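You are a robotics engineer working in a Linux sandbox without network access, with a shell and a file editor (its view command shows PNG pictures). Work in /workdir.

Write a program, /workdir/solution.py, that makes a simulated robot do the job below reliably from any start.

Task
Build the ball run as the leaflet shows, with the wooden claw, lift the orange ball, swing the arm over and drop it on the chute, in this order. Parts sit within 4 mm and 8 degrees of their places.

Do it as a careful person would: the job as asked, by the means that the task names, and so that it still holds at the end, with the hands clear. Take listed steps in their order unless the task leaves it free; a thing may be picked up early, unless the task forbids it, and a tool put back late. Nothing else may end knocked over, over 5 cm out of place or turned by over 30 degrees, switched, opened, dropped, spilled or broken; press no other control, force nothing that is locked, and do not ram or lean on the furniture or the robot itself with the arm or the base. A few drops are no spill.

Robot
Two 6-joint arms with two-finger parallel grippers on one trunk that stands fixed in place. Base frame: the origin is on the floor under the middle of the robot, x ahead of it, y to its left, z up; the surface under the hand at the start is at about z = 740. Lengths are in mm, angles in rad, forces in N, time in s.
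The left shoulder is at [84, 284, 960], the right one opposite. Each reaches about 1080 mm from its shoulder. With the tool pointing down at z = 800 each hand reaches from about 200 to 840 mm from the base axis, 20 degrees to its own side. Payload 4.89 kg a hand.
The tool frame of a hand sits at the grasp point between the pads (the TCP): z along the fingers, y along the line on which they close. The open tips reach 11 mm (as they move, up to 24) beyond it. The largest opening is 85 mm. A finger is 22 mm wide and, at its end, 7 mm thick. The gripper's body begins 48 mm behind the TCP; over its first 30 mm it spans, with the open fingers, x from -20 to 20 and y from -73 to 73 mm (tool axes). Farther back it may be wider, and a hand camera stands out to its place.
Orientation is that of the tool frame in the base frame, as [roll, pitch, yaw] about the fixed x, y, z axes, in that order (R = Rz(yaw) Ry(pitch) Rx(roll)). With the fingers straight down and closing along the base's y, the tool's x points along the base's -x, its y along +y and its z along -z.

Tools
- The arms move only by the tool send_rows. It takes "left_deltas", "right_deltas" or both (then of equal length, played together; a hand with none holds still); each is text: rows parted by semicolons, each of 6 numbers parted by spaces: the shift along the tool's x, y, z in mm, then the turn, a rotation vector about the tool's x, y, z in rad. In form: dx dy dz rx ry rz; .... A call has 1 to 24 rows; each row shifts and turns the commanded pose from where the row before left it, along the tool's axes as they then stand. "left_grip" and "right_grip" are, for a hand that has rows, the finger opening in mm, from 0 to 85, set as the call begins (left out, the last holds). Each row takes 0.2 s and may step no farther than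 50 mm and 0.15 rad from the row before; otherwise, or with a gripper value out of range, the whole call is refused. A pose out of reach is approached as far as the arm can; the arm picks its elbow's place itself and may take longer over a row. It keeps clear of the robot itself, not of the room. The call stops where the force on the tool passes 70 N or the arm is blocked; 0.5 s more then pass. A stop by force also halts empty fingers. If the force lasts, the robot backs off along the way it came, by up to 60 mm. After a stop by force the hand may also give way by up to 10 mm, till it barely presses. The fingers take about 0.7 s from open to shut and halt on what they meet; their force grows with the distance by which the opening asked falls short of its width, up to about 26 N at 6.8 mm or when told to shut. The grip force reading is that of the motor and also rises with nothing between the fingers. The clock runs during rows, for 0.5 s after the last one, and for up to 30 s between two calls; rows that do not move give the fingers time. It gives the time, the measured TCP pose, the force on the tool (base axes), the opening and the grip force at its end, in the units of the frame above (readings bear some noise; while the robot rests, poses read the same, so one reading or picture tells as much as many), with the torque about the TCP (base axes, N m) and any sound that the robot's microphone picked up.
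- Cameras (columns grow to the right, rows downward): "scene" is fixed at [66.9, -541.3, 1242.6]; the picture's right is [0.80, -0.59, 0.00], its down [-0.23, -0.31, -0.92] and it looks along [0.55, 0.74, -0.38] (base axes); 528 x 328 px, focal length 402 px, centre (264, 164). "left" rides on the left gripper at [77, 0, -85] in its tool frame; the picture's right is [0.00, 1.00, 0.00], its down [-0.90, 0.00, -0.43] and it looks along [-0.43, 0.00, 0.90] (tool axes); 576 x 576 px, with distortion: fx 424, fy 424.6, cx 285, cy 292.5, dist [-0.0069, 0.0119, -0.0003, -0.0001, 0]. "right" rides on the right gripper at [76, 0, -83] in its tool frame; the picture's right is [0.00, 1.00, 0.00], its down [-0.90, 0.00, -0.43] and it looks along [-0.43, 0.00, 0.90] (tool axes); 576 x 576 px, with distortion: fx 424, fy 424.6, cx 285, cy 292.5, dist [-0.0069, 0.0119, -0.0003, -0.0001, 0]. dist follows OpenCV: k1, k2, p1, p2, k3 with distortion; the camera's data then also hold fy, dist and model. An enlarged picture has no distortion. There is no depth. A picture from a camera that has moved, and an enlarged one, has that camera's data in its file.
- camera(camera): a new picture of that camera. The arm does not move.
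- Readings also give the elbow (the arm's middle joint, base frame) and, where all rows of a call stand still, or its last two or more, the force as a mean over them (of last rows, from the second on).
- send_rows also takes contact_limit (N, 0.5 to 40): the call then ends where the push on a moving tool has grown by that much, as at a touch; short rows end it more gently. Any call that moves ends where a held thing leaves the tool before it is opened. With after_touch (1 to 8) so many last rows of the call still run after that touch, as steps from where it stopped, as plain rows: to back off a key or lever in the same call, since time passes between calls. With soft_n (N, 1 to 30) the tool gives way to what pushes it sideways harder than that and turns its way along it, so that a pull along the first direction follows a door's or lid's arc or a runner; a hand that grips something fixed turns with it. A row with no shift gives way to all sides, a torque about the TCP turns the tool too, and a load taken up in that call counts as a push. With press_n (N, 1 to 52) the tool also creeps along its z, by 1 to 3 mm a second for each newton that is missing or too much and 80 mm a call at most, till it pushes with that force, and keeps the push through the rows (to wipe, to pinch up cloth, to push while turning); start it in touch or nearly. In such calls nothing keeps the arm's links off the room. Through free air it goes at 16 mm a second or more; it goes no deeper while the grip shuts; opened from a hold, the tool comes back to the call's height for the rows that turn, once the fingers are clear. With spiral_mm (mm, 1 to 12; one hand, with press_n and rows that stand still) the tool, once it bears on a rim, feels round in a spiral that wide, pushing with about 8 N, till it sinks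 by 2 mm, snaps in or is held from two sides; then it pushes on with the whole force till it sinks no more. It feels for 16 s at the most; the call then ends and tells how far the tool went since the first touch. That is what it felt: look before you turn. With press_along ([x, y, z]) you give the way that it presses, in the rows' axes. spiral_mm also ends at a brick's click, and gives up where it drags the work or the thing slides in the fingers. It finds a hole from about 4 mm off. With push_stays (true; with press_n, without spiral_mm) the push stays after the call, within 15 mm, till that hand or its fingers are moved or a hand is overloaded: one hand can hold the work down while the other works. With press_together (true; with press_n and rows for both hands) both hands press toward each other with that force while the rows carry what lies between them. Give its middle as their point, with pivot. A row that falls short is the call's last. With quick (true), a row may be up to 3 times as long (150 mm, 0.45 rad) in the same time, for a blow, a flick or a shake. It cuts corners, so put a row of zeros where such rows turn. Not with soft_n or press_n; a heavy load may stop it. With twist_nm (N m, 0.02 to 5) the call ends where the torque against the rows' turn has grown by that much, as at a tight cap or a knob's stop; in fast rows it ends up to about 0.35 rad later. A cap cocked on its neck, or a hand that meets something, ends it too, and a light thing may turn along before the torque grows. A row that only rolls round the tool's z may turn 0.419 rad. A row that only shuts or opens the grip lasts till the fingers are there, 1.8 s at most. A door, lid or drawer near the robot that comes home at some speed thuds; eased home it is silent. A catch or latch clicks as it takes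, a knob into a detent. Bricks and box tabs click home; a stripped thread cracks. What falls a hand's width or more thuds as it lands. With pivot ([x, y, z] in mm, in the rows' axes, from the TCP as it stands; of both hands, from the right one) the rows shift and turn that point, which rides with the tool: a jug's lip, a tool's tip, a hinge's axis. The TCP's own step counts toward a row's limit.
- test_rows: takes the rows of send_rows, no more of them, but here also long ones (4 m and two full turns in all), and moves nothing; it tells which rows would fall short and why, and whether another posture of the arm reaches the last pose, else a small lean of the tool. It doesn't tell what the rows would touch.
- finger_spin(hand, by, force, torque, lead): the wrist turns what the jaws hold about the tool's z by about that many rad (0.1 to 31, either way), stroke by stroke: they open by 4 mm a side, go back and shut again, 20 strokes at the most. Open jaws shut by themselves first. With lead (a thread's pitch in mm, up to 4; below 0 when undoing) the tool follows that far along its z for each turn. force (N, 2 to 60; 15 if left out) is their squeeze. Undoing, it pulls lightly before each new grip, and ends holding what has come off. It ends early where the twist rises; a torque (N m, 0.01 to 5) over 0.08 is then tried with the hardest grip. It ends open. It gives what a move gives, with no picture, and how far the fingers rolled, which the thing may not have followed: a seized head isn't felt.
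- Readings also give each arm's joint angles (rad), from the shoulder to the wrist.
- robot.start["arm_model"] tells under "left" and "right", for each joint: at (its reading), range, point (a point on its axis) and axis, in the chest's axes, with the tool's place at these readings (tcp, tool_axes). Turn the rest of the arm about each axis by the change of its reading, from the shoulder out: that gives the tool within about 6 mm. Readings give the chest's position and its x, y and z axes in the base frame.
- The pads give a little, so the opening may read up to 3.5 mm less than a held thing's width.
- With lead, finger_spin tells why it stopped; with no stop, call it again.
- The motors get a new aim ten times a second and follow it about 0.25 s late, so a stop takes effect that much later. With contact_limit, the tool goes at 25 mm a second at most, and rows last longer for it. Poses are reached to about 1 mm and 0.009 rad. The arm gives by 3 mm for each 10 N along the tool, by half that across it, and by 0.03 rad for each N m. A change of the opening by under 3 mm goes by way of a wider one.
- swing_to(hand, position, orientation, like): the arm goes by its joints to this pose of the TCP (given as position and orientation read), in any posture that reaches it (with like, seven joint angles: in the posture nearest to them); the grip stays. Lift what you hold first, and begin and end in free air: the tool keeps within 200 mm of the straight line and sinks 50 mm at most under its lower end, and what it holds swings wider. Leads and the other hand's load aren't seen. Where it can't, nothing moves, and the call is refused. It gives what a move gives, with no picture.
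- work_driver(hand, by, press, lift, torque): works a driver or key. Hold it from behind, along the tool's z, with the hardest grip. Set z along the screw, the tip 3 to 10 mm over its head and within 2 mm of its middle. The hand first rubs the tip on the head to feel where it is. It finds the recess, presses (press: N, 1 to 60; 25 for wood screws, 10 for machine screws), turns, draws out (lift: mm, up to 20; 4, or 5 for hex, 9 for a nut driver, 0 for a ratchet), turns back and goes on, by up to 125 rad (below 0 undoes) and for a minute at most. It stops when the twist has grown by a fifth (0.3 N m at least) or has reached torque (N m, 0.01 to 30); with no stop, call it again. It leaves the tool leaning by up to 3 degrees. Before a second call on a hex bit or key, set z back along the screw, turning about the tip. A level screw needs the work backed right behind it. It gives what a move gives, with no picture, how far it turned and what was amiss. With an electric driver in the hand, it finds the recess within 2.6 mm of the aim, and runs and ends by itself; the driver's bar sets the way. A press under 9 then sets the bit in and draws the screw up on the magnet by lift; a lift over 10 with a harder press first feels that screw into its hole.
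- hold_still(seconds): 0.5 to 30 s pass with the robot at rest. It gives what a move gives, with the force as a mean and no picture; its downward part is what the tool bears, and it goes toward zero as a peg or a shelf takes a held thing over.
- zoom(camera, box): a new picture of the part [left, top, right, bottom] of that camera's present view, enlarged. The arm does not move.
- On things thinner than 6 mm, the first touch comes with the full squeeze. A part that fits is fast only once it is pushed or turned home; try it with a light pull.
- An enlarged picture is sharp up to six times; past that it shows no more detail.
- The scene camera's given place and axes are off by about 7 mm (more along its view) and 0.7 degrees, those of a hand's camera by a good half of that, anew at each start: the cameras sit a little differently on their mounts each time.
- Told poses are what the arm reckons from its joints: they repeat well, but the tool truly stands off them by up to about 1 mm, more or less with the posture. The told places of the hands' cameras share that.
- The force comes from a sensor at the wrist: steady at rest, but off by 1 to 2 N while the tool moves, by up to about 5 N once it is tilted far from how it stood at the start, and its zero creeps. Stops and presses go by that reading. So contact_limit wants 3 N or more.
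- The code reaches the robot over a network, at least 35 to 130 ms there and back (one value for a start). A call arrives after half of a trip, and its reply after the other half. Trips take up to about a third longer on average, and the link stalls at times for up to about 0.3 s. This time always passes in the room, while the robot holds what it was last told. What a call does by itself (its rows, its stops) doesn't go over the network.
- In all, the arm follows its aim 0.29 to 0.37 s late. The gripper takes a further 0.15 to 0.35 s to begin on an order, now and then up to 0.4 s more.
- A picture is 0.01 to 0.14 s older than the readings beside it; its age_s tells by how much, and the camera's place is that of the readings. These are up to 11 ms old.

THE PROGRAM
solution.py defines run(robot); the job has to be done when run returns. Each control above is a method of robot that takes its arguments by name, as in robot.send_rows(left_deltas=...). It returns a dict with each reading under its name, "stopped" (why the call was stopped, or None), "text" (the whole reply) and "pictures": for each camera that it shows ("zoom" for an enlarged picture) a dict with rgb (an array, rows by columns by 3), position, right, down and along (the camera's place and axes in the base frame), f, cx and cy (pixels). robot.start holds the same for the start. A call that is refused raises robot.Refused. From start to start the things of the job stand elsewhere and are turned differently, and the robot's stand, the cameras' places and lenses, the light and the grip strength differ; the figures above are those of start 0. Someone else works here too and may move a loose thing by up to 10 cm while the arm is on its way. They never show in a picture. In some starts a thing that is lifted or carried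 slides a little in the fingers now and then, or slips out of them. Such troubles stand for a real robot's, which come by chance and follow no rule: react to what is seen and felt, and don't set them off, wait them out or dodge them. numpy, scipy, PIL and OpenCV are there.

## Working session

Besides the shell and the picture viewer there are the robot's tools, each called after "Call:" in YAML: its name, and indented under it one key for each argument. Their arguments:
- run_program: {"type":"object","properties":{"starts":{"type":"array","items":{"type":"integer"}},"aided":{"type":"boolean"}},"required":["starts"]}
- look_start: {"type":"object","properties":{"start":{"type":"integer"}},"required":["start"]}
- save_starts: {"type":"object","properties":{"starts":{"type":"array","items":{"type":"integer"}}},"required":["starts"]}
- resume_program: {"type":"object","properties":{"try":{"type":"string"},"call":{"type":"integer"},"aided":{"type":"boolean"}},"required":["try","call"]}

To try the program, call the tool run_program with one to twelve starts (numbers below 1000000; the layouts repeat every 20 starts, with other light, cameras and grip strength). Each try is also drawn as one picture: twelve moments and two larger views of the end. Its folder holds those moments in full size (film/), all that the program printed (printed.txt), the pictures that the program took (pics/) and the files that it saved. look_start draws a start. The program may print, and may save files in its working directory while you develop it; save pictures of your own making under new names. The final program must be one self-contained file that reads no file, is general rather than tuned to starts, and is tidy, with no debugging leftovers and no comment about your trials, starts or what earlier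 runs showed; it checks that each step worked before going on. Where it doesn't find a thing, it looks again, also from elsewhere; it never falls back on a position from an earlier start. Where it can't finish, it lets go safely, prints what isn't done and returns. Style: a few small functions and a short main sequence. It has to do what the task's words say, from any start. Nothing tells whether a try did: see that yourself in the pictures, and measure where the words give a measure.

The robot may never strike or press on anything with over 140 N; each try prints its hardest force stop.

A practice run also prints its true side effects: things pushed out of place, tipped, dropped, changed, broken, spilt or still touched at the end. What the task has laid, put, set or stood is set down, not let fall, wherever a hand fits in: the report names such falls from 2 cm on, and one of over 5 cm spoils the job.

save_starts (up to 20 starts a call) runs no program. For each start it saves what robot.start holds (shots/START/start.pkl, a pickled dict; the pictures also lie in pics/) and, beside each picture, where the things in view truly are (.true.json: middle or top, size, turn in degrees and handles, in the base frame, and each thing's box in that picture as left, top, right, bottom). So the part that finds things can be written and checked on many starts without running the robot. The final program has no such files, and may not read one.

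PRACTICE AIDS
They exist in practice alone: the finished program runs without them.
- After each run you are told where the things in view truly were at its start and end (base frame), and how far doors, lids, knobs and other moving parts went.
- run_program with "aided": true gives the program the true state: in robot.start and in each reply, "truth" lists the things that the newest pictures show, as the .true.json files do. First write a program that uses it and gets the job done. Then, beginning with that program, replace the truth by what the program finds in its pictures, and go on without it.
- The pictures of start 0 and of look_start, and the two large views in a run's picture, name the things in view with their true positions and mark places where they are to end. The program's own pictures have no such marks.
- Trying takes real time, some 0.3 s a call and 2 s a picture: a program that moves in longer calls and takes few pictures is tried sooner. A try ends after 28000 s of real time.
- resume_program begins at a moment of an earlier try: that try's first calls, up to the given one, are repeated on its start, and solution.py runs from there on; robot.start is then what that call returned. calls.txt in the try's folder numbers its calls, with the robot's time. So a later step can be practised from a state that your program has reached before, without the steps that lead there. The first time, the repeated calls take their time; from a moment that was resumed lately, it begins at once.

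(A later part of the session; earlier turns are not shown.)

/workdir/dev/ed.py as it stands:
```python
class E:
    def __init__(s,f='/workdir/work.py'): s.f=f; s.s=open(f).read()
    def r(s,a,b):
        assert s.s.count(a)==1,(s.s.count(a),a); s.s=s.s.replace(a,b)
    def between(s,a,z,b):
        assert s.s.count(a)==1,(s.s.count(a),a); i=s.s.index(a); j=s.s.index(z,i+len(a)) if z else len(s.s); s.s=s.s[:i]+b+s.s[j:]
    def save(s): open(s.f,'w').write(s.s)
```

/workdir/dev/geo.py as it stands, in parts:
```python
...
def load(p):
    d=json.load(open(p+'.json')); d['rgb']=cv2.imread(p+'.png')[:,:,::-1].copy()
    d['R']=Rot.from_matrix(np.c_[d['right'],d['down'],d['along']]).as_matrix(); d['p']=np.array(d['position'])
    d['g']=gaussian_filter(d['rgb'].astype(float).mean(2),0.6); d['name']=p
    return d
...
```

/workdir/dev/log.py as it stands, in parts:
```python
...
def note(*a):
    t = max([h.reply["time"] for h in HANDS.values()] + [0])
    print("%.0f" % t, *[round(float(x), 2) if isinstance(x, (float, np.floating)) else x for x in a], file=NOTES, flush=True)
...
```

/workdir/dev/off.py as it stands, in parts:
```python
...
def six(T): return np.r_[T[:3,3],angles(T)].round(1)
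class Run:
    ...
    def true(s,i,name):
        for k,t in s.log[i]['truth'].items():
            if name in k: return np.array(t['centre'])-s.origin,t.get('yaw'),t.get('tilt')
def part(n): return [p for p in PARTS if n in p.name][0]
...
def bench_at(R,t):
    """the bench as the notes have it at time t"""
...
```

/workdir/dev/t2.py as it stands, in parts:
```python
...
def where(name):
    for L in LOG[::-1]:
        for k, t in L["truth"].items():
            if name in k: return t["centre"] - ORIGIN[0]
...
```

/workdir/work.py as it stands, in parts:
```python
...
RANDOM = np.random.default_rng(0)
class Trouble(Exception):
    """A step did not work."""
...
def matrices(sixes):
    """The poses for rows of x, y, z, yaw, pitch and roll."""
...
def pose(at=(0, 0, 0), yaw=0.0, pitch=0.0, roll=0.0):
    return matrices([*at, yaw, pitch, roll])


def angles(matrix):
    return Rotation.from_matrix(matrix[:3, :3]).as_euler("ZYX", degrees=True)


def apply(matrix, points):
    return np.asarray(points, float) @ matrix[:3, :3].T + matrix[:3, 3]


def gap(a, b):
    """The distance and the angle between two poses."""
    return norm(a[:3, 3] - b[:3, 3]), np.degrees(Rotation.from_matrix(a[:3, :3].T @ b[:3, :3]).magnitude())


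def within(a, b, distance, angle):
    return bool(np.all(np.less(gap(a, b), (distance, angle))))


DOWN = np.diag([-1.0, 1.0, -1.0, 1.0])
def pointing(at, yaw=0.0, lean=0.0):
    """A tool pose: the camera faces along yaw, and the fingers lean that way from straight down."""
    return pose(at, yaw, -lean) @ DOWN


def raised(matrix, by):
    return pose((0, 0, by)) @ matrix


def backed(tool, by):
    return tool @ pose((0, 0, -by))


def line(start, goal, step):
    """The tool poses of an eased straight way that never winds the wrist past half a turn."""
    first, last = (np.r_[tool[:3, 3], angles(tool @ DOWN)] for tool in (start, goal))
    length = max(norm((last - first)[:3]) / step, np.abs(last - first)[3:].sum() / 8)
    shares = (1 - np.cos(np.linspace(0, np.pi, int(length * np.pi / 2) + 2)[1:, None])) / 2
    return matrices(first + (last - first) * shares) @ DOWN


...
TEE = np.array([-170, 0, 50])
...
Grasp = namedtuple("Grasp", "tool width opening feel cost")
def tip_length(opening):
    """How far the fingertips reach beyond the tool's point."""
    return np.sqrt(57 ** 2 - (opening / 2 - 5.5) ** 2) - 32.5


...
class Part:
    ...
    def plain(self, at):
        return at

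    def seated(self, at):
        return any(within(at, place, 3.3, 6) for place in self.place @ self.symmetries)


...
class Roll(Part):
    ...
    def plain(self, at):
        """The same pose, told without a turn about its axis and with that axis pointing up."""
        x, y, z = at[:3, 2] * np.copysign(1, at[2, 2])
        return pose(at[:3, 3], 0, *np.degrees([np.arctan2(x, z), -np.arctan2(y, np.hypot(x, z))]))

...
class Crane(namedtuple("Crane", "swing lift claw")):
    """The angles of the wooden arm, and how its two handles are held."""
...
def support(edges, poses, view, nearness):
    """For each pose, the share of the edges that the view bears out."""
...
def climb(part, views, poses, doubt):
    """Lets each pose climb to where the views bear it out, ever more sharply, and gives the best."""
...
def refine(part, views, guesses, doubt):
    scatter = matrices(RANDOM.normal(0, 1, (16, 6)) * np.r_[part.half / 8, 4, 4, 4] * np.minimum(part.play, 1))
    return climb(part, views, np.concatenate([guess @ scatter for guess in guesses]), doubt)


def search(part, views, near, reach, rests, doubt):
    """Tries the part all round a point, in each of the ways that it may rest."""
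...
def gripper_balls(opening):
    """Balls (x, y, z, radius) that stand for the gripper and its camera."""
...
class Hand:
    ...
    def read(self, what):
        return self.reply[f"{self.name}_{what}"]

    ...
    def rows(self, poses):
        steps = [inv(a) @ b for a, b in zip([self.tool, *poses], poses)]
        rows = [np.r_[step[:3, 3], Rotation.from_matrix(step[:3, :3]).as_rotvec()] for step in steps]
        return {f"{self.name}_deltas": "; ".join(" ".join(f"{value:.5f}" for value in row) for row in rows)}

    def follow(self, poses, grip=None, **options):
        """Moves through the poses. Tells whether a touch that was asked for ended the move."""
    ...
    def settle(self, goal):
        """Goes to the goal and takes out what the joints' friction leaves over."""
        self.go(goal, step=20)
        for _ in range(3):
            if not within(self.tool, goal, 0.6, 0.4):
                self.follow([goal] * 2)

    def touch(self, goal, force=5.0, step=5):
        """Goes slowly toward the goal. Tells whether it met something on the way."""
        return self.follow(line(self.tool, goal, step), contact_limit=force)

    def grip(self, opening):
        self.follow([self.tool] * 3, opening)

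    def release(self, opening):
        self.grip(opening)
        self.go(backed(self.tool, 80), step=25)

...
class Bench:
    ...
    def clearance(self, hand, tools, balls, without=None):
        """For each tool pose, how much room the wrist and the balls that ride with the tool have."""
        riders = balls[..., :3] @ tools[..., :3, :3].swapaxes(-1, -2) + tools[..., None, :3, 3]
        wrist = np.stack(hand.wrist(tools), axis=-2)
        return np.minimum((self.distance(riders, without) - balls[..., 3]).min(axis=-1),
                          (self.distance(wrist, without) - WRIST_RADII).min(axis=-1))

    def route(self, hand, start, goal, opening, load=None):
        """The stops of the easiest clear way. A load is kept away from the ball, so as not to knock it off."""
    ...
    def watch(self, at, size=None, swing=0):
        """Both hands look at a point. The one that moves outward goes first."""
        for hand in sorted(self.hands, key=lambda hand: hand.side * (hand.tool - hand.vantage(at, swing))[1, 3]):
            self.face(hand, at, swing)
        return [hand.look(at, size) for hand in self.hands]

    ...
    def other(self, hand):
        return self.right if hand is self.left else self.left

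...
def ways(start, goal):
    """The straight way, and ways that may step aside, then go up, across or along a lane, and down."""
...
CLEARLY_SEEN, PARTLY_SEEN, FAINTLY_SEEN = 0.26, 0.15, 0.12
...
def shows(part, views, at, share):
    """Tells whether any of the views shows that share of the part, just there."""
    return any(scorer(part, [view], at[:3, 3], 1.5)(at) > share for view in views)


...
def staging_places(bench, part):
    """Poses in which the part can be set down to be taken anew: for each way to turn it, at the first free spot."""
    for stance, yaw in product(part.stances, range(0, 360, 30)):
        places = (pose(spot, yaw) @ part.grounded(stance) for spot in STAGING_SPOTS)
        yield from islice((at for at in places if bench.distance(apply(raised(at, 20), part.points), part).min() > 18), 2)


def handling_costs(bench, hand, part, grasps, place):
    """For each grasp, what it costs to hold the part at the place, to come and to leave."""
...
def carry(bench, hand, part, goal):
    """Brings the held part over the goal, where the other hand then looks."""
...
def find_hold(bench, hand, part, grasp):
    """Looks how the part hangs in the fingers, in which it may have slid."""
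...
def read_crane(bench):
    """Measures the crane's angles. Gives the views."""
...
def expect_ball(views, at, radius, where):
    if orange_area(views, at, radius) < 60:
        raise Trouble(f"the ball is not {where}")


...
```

```bash
cd /workdir && cat > /tmp/e.py <<'E'
import sys; sys.path.insert(0,'/workdir/dev')
from ed import E
e=E()
# kit
e.r('''    lookalikes = [pose()]  # the turns''','''    lookalikes = []  # the turns''')
e.r('''    lookalikes = [pose(), pose(roll=180)]
    stances = [pose(), pose(roll=90)]''','''    lookalikes = [pose(pitch=spin) for spin in (90, 180, 270)]
    stances = [pose(), pose(roll=90), pose(pitch=90)]''')
e.r("lookalikes = [pose(), pose(yaw=180)]","lookalikes = [pose(yaw=180)]")
e.between("        body = product([self.width]","\n\nclass Roll",'''        body = product([self.width], (end - 14, 8, -8, 22 - end), (-40, -20, 0, 20, 32, 45), (0, -15, 15))
        for (width, z, tilt, skew), side, spare in product([*body, (30, -end - 5, 0, 0)], (-1, 1), (14, 8)):
            reach = np.dot((tip_length(width), 11, width / 2), np.sin(np.radians((90 - tilt, abs(tilt), abs(skew)))))
            tool = pose((0, 2.3, z), skew) @ pointing((0, -reach, 0), 90 * side, (90 - tilt) * side)
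            yield Grasp(tool, width, width + spare, 8, 5 + abs(tilt) / 12 + abs(z) / 15 + abs(skew) / 3 - spare / 6)
'''.replace("np.dot((tip_length(width), 11, width / 2), np.sin(np.radians((90 - tilt, abs(tilt), abs(skew)))))","np.dot((tip_length(width), 11, -width / 2), np.sin(np.radians((90 - tilt, abs(tilt), abs(skew)))))"))
e.r("(22, 8, 36, 50, -10, -30, -50)):","(22, 8, 36, 50, 62, -10, -30, -50)):")
# matching
e.r('''def support(edges, poses, view, nearness):
    """For each pose, the share of the edges that the view bears out."""''','''def support(part, edges, poses, view, nearness):
    """For each pose, the share of the edges that the view bears out. A part seen edge-on counts for little."""''')
e.r('''    return (borne * weight).sum(axis=1) / (weight.sum(axis=1) + 1)''','''    exposure = np.abs(eye) @ (part.half.min() / part.half) / norm(eye, axis=1)
    return (borne * weight).sum(axis=1) / (weight.sum(axis=1) + 1) * np.minimum(exposure / 0.45, 1)''')
e.r("support(edges, chunk, *pair)","support(part, edges, chunk, *pair)")
e.between("def refine(","def search(",'''def refine(part, views, guess, doubt):
    scatter = matrices(RANDOM.normal(0, 1, (20, 6)) * np.r_[part.half / 8, 4, 4, 4] * np.minimum(part.play, 1))
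    return climb(part, views, np.array([guess, *guess @ scatter]), doubt)


''')
e.r('''        match = refine(part, views, part.plain(guess) @ part.lookalikes, bench.taken)
''','''        match = refine(part, views, part.plain(guess), bench.taken)
        rivals = [refine(part, views, match.pose @ turn, bench.taken) for turn in part.lookalikes]
        match = max([match, *rivals], key=lambda rival: rival.support)
''')
e.r('''match.support, six(match.pose), true(part.name))
        if match.support > CLEARLY_SEEN:''','''match.support, six(match.pose), true(part.name), [round(r.support, 2) for r in rivals])
        if match.support > CLEARLY_SEEN:''')
# hands
e.r('''        return np.where(possible, 3 * (1 + tools[..., 2, 2]) + (1 + twist) ** 2 / 2, np.inf)''',
'''        cramped = (250 - apply(self.frame, last)[..., 0]).clip(0) / 25
        return np.where(possible, 3 * (1 + tools[..., 2, 2]) + (1 + twist) ** 2 / 2 + 20 * straight ** 4 + cramped, np.inf)''')
e.r("(straight < 0.93)","(straight < 0.88)")
e.between('''    def follow(self''','''    def settle(''','''    def follow(self, poses, grip=None, **options):
        """Moves through the poses. Tells whether a touch that was asked for ended the move."""
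        fingers = {} if grip is None else {f"{self.name}_grip": grip}
        for batch in (poses[first:first + 24] for first in range(0, len(poses), 24)):
            self.reply.update(self.robot.send_rows(**self.rows(batch), **fingers, **options))
            if self.reply["stopped"] and options:
                return True
            if self.reply["stopped"] or not (options or within(self.tool, batch[-1], 4, 1.5)):
                note("SHORT", gap(self.tool, batch[-1]), six(batch[-1] @ DOWN), self.read("joint angles"), self.reply["text"].split("\\n")[:2])
                raise Trouble(f"the {self.name} hand {self.reply['stopped'] or 'fell short'}")
        return False

    def go(self, goal, grip=None, step=45):
        self.follow(line(self.tool, goal, step), grip)

''')
e.r("np.abs(last - first)[3:].sum() / 8)","np.abs(last - first)[3:].sum() / 7)")
e.r('''    def grip(self, opening):
        self.follow([self.tool] * 3, opening)
''','''    def grip(self, opening):
        self.follow([self.tool] * 3, opening)

    def squeeze(self, width):
        self.grip(max(width - 14, 0))
''')
e.r('''    def vantage(self, at, swing=0):
        """The tool pose, high up and on this hand's own side, from which it watches a point."""
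        offset, y_range = ((-170, 294, 0), (-200, 330)) if self.side > 0 else ((-260, -218, 0), (-680, -120))
        x, y, _ = at + apply(pose(yaw=swing), offset)
        eye = np.array([np.clip(x, -360, -170), np.clip(y, *y_range), 390])
''','''    def vantage(self, at, swing=0, beyond=()):
        """The tool pose from which it watches a point: high up, on its own side, and beyond the given values of y."""
        offset, y_range = ((-170, 294, 0), (-200, 330)) if self.side > 0 else ((-260, -218, 0), (-680, -120))
        x, y, _ = at + apply(pose(yaw=swing), offset)
        y = max(np.r_[np.clip(y, *y_range), np.add(beyond, self.side * 250)], key=lambda y: self.side * y)
        eye = np.array([np.clip(x, -360, -170), y, 390])
''')
# bench
e.between('''    def route(''','''    def watch(''','''    def route(self, hand, start, goal, opening, load=None, hold=None):
        """The stops of the easiest clear way, for the hand and the load that it holds in the given pose."""
        balls = gripper_balls(opening)
        if load:
            balls = np.r_[balls, np.insert(apply(hold, load.points[:150]), 3, 5, axis=1)]
        ends = np.array([start, goal])
        tight = self.clearance(hand, ends, balls, load) - 3
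        for margin, way in product((8,) if load else (25, 6), sorted(ways(start, goal), key=partial(effort, load))):
            poses = trace(way)
            if np.isfinite(hand.strain(poses[1:])).all():
                needed = (tight + 0.15 * norm(poses[:, None, :3, 3] - ends[:, :3, 3], axis=-1)).min(axis=1)
                if (self.clearance(hand, poses, balls, load) > np.minimum(needed, margin)).all():
                    return way
        raise Trouble(f"the {hand.name} hand has no clear way")

    def travel(self, hand, goal, grip=None, load=None, watched=None):
        """Takes a clear way to the goal. The other hand may keep out of it and watch a point."""
        hold = inv(hand.tool) @ self.seen[load] if load else None
        way = self.route(hand, hand.tool, goal, grip or hand.read("opening"), load, hold)
        try:
            if watched is not None:
                self.face(self.other(hand), watched, beyond=hand.extent(trace(way)))
            for stop in way[1:]:
                if not within(hand.tool, stop, 3, 1):
                    hand.go(stop, grip, 30 if load else 45)
            if watched is not None:
                self.face(self.other(hand), watched, beyond=hand.extent(goal))
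        finally:
            if load:
                self.seen[load] = hand.tool @ hold

    def face(self, hand, at, swing=0, beyond=()):
        vantage = hand.vantage(at, swing, beyond)
        if not within(hand.tool, vantage, 40, 8):
            self.travel(hand, vantage, 85)

''')
e.r('''    def strain(self, tools):''','''    def extent(self, tools):
        """The values of y that the hand and its wrist reach in these poses."""
        return np.ravel([tools[..., 1, 3], *(joint[..., 1] for joint in self.wrist(tools))])

    def strain(self, tools):''')
e.between('def ways(','# ---------------------------------------------------------------- finding the parts','''def ways(start, goal):
    """The straight way, and ways that may step aside, then go up, across or along a lane, and down."""
    yield [start, goal]
    steps = ((0, 0), (0, -90), (0, 90), (-90, 0), (90, 0))
    for step, rise, lane in product(steps, (0, 20, 40, 60, 90, 130, 180), (None, -75, -330)):
        first = pose((*step, 0)) @ start
        over = [raised(tool, max(start[2, 3], goal[2, 3]) + rise - tool[2, 3]) for tool in (first, goal)]
        ends = over if lane is None else [pose((lane - tool[0, 3], 0, 0)) @ tool for tool in over]
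        upright = [pointing(tool[:3, 3], angles(tool @ DOWN)[0]) for tool in ends]
        for middle in ([], upright):
            yield [start, first, over[0], ends[0], *middle, ends[1], over[1], goal]


def trace(way):
    return np.concatenate([line(*leg, 18) for leg in zip(way, way[1:])])


def effort(load, way):
    """The length of a way. Height counts threefold, and so does the stretch on which a load passes the ball."""
    stops = np.array(way)[:, :3, 3]
    from_ball = norm((np.linspace(stops[:-1], stops[1:], 12) - TEE)[..., :2], axis=-1)
    wary = np.clip(4 - from_ball / 50, 1, 3).mean(axis=0) if load else 1
    return (norm(np.diff(stops, axis=0) * (1, 1, 3), axis=1) * wary).sum() + len(way)


''')
e.r("import cache, cached_property","import cache, cached_property, partial")
e.between('def plan(','# ---------------------------------------------------------------- building','''def first_moves(bench, part, whim):
    """The first moves of the chains that bring the part to its place, the cheapest first. Whim shuffles them."""
    grasps = [grasp._replace(tool=turn @ grasp.tool) for turn, grasp in product(part.symmetries, part.grasps())]
    holds = list(product(bench.hands, grasps))
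    fees = np.array([MOVE_COST + grasp.cost for _, grasp in holds]) + RANDOM.uniform(0, whim, len(holds))
    places, costs = [], []
    for more, limit in (([bench.seen[part], *part.place @ part.symmetries], 2 * MOVE_COST),
                        (list(staging_places(bench, part)), np.inf)):
        places += more
        costs += [np.concatenate([handling_costs(bench, hand, part, grasps, at) for hand in bench.hands]) for at in more]
        remaining = np.array([0 if part.seated(at) else np.inf for at in places])
        for _ in range(5):
            onward = costs + remaining[:, None]
            through = costs + fees + onward.min(axis=0)
            remaining[1:] = np.minimum(remaining, through.min(axis=1))[1:]
        for best in through[0].argsort()[:12]:
            if through[0, best] < limit:
                note("plan", through[0, best], holds[best][0].name, holds[best][1].opening, six(places[0] @ holds[best][1].tool @ DOWN).round(), "->", six(places[onward[:, best].argmin()] @ holds[best][1].tool @ DOWN).round())
                yield Move(*holds[best], places[onward[:, best].argmin()])


def plan(bench, part, whim):
    """The best move for which there is a clear way there, across and back."""
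    for move in first_moves(bench, part, whim):
        hand, grasp, goal = move
        origin, end = bench.seen[part] @ grasp.tool, goal @ grasp.tool
        with suppress(Trouble):
            bench.route(hand, hand.tool, backed(origin, 130), grasp.opening)
            bench.route(hand, raised(origin, 25), raised(end, part.depth + 18), grasp.width, part, inv(grasp.tool))
            bench.route(hand, backed(end, 80), hand.vantage(goal[:3, 3]), 85)
            return move
    raise Trouble(f"no grasp fits the {part.name}")


''')
e.r('''Move = namedtuple''','''MOVE_COST = 6
Move = namedtuple''')
e.between('''    if hand.touch(backed(tool, -grasp.feel), 4):''','''    note(" grip"''','''    hand.touch(backed(tool, -grasp.feel), 4)
    depth = (inv(tool) @ hand.tool)[2, 3]
    if depth < (-2 if grasp.feel else -5):
        raise Trouble(f"the fingers met something on their way to the {part.name}")
    if grasp.feel:
        hand.settle(backed(tool, -max(depth - 1 - tip_length(grasp.width) + tip_length(grasp.opening), 0)))
    hand.squeeze(grasp.width)
''')
e.r('''note(" grip", hand.read("opening"),''','''note(" grip", depth, hand.read("opening"), hand.read("contact_force"),''')
e.between('def carry(','def find_hold(','''def carry(bench, hand, part, goal):
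    tool = goal @ inv(bench.seen[part]) @ hand.tool
    bench.travel(hand, raised(tool, part.depth + 18), load=part, watched=goal[:3, 3])


''')
e.r("refine(part, views, [at], lambda","refine(part, views, at, lambda")
e.r("(match.pose if match.support > PARTLY_SEEN else at)","(match.pose if match.support > 0.08 and shows(part, views, match.pose, PARTLY_SEEN) else at)")
e.r('''    bench.face(bench.other(hand), bench.seen[part][:3, 3])
    bench.travel(hand, backed(origin, 130), grasp.opening)
''','''    bench.travel(hand, backed(origin, 130), grasp.opening, watched=bench.seen[part][:3, 3])
''')
e.r('''    for _ in range(14):
        locate''','''    for attempt in range(14):
        locate''')
e.r("plan(bench, part, failures))","plan(bench, part, 3 * failures + attempt / 3))")
# crane
e.between('def move_handle(','def expect_ball(','''def take_handle(hand, width):
    """Shuts the fingers on a handle, then gives way along their line until they no longer push it."""
    unloaded = hand.force()
    hand.squeeze(width)
    for _ in range(3):
        push = (hand.force() - unloaded) @ hand.tool[:3, 1]
        note(" push", push)
        if abs(push) > 1.2:
            hand.follow([hand.tool @ pose((0, np.clip(push / 4, -2, 2), 0))] * 2)
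    return hand.holds(width)


def move_handle(bench, goal):
    """Takes the red handle to work the claw, or else the blue one, and leads it along its arc."""
    hand, start = bench.left, bench.crane
    handle, width = (Crane.red, 13) if goal.claw != start.claw else (Crane.blue, 16)
    hand.go(backed(handle(start), 90), 36)
    hand.go(backed(handle(start), 28), step=25)
    try:
        if not hand.touch(handle(start)) and take_handle(hand, width):
            given_way = pose((hand.tool - handle(start))[:3, 3])
            note(" shut", given_way[:3, 3], true("turret", "boom", "wooden claw"))
            states = np.linspace(start, goal, int(np.abs(np.subtract(goal, start)).max() / 3) + 3)
            hand.follow([given_way @ handle(Crane(*state)) for state in states], contact_limit=15)
        note(" handle", hand.read("opening"), hand.read("contact_force"), true("turret", "boom", "wooden claw"))
    finally:
        hand.release(36)


def set_crane(bench, joint, angle, tolerance, lag=0.0, **others):
    """Works one joint of the crane until it is seen to stand at the angle. Gives the last views."""
    aim = angle + lag
    for _ in range(4):
        with suppress(Trouble):
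            move_handle(bench, bench.crane._replace(**{joint: aim}, **others))
        views = read_crane(bench)
        miss = angle - getattr(bench.crane, joint)
        if abs(miss) <= tolerance:
            return views
        aim = angle + lag + np.clip(miss, -3, 3)
    raise Trouble(f"the crane's {joint} would not go to {angle} degrees")


''')
e.r('''    set_crane(bench, "claw", 21, 3)
    set_crane(bench, "lift", 0, 1.3)
    set_crane(bench, "claw", 0, 3)
    views = set_crane(bench, "lift", 31.5, 1.5)''','''    set_crane(bench, "claw", 22, 3)
    set_crane(bench, "lift", 0, 1.8, lag=-1, swing=-1)
    set_crane(bench, "claw", 0, 3, lag=-1)
    views = set_crane(bench, "lift", 32, 2, lag=0.5)''')
e.r('''set_crane(bench, "claw", 21, 4)''','''set_crane(bench, "claw", 22, 5)''')
e.r('''    def wrist(self, tools):''','''    def force(self):
        self.reply.update(self.robot.hold_still(seconds=0.5))
        return self.read("contact_force") @ self.frame[:3, :3]

    def wrist(self, tools):''')
e.save()
E
python3 /tmp/e.py; cat > /tmp/q9.py <<'E'
import sys,time; sys.path.insert(0,'/workdir/dev')
from off import *
for s,t in ((52,176),(52,835),(49,929),(44,622),(49,410),(49,712),(49,175)):
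    R=Run('runs/015_start%d'%s); b=bench_at(R,t); p=b.part; print(s,p.name,six(b.seen[p]))
    for k in range(5):
        for h in b.hands:
            T=h.frame@h.vantage(b.seen[p][:3,3]); h.reply[h.name+'_position']=T[:3,3]; h.reply[h.name+'_orientation']=np.radians(angles(T))[::-1]
        t0=time.time()
        try: m=plan(b,p,0)
        except Trouble as e: print(e); break
        b.seen[p]=m.goal; print('      %.0f s'%(time.time()-t0))
        if p.seated(m.goal): break
E
python3 /tmp/q9.py | sed 's/  */ /g' | tr '\n' ' ' | sed 's/ \([0-9][0-9] [a-z][a-z]\)/\n\1/g'
```

```text
52 tall trestle [ -87.5 -433.5 37.8 0.4 79.5 -1. ]  plan 18.3 right 20 [ -96. -434. 66. 1. -18. -0.] -> [-313. -240. 49. 0. -8. 0.]  9 s  plan 10.39 right 20 [-276. -240. 23. 0. 40. 0.] -> [ -3. -165. 83. 0. -50. 0.]  1 s
52 backstop [ -87.9 -544.7 28.5 131.8 -89.8 48.4] no grasp fits the backstop
49 backstop [-106.5 -484.2 13. -179.4 -21.8 90. ]  plan 36.39 right 70 [-106. -449. 25. 97. 45. 10.] -> [ -4. -448. 85. 75. -45. 0.]  8 s
44 middle trestle [-310.3 -241.8 -9.8 29.6 -0.4 90.2]  plan 25.39 right 78 [-306. -249. 9. 120. -32. -0.] -> [-294. -249. 38. -30. 58. 0.]  9 s  plan 6.67 right 20 [-312. -243. 58. 60. -22. 0.] -> [ -3. -235. 73. -0. -22. 0.]  1 s
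49 middle trestle [-133.6 -233.4 32.3 177.7 86.3 -1.4]  plan 18.12 right 20 [-162. -233. 37. 179. 36. -0.] -> [-322. -43. 58. 60. -50. 0.]  7 s  plan 6.6 right 20 [-322. -43. 58. 60. -22. 0.] -> [ -3. -235. 73. 0. -22. 0.]  1 s
49 short trestle [-319.9 -39.9 -10.3 -60.1 -0.2 90. ]  plan 23.0 right 78 [-327. -44. 8. 30. -32. -0.] -> [-361. -160. 33. -0. 58. 0.]  8 s  plan 7.19 right 20 [-380. -163. 48. 90. -22. 0.] -> [ -3. -305. 63. -0. -22. 0.]  1 s
49 tall trestle [ -91.4 -318.1 8.3 -158.7 6.5 92. ]  plan 25.33 right 78 [-106. -286. 25. -71. -22. 7.] -> [-362. -160. 70. 0. 70. 0.]  8 s  plan 7.21 right 20 [-380. -163. 68. 90. -22. 0.] -> [ -3. -165. 83. -0. -22. 0.]  1 s 
```

```bash
cd /workdir; ls; ls dev; wc -l work.py
```

```text
dev
notes.txt
pics
runs
shots
solution.py
start0
work.py
base.py
c1.py
e1.py
e2.py
e3.py
e4.py
ed.py
geo.py
k2.py
kin.py
log.py
m1.py
m2.py
m3.py
m4.py
n.sh
off.py
p3.py
sheet.py
t1.py
t2.py
t3.py
t4.py
t5.py
v.py
work_013.py
1023 work.py
```

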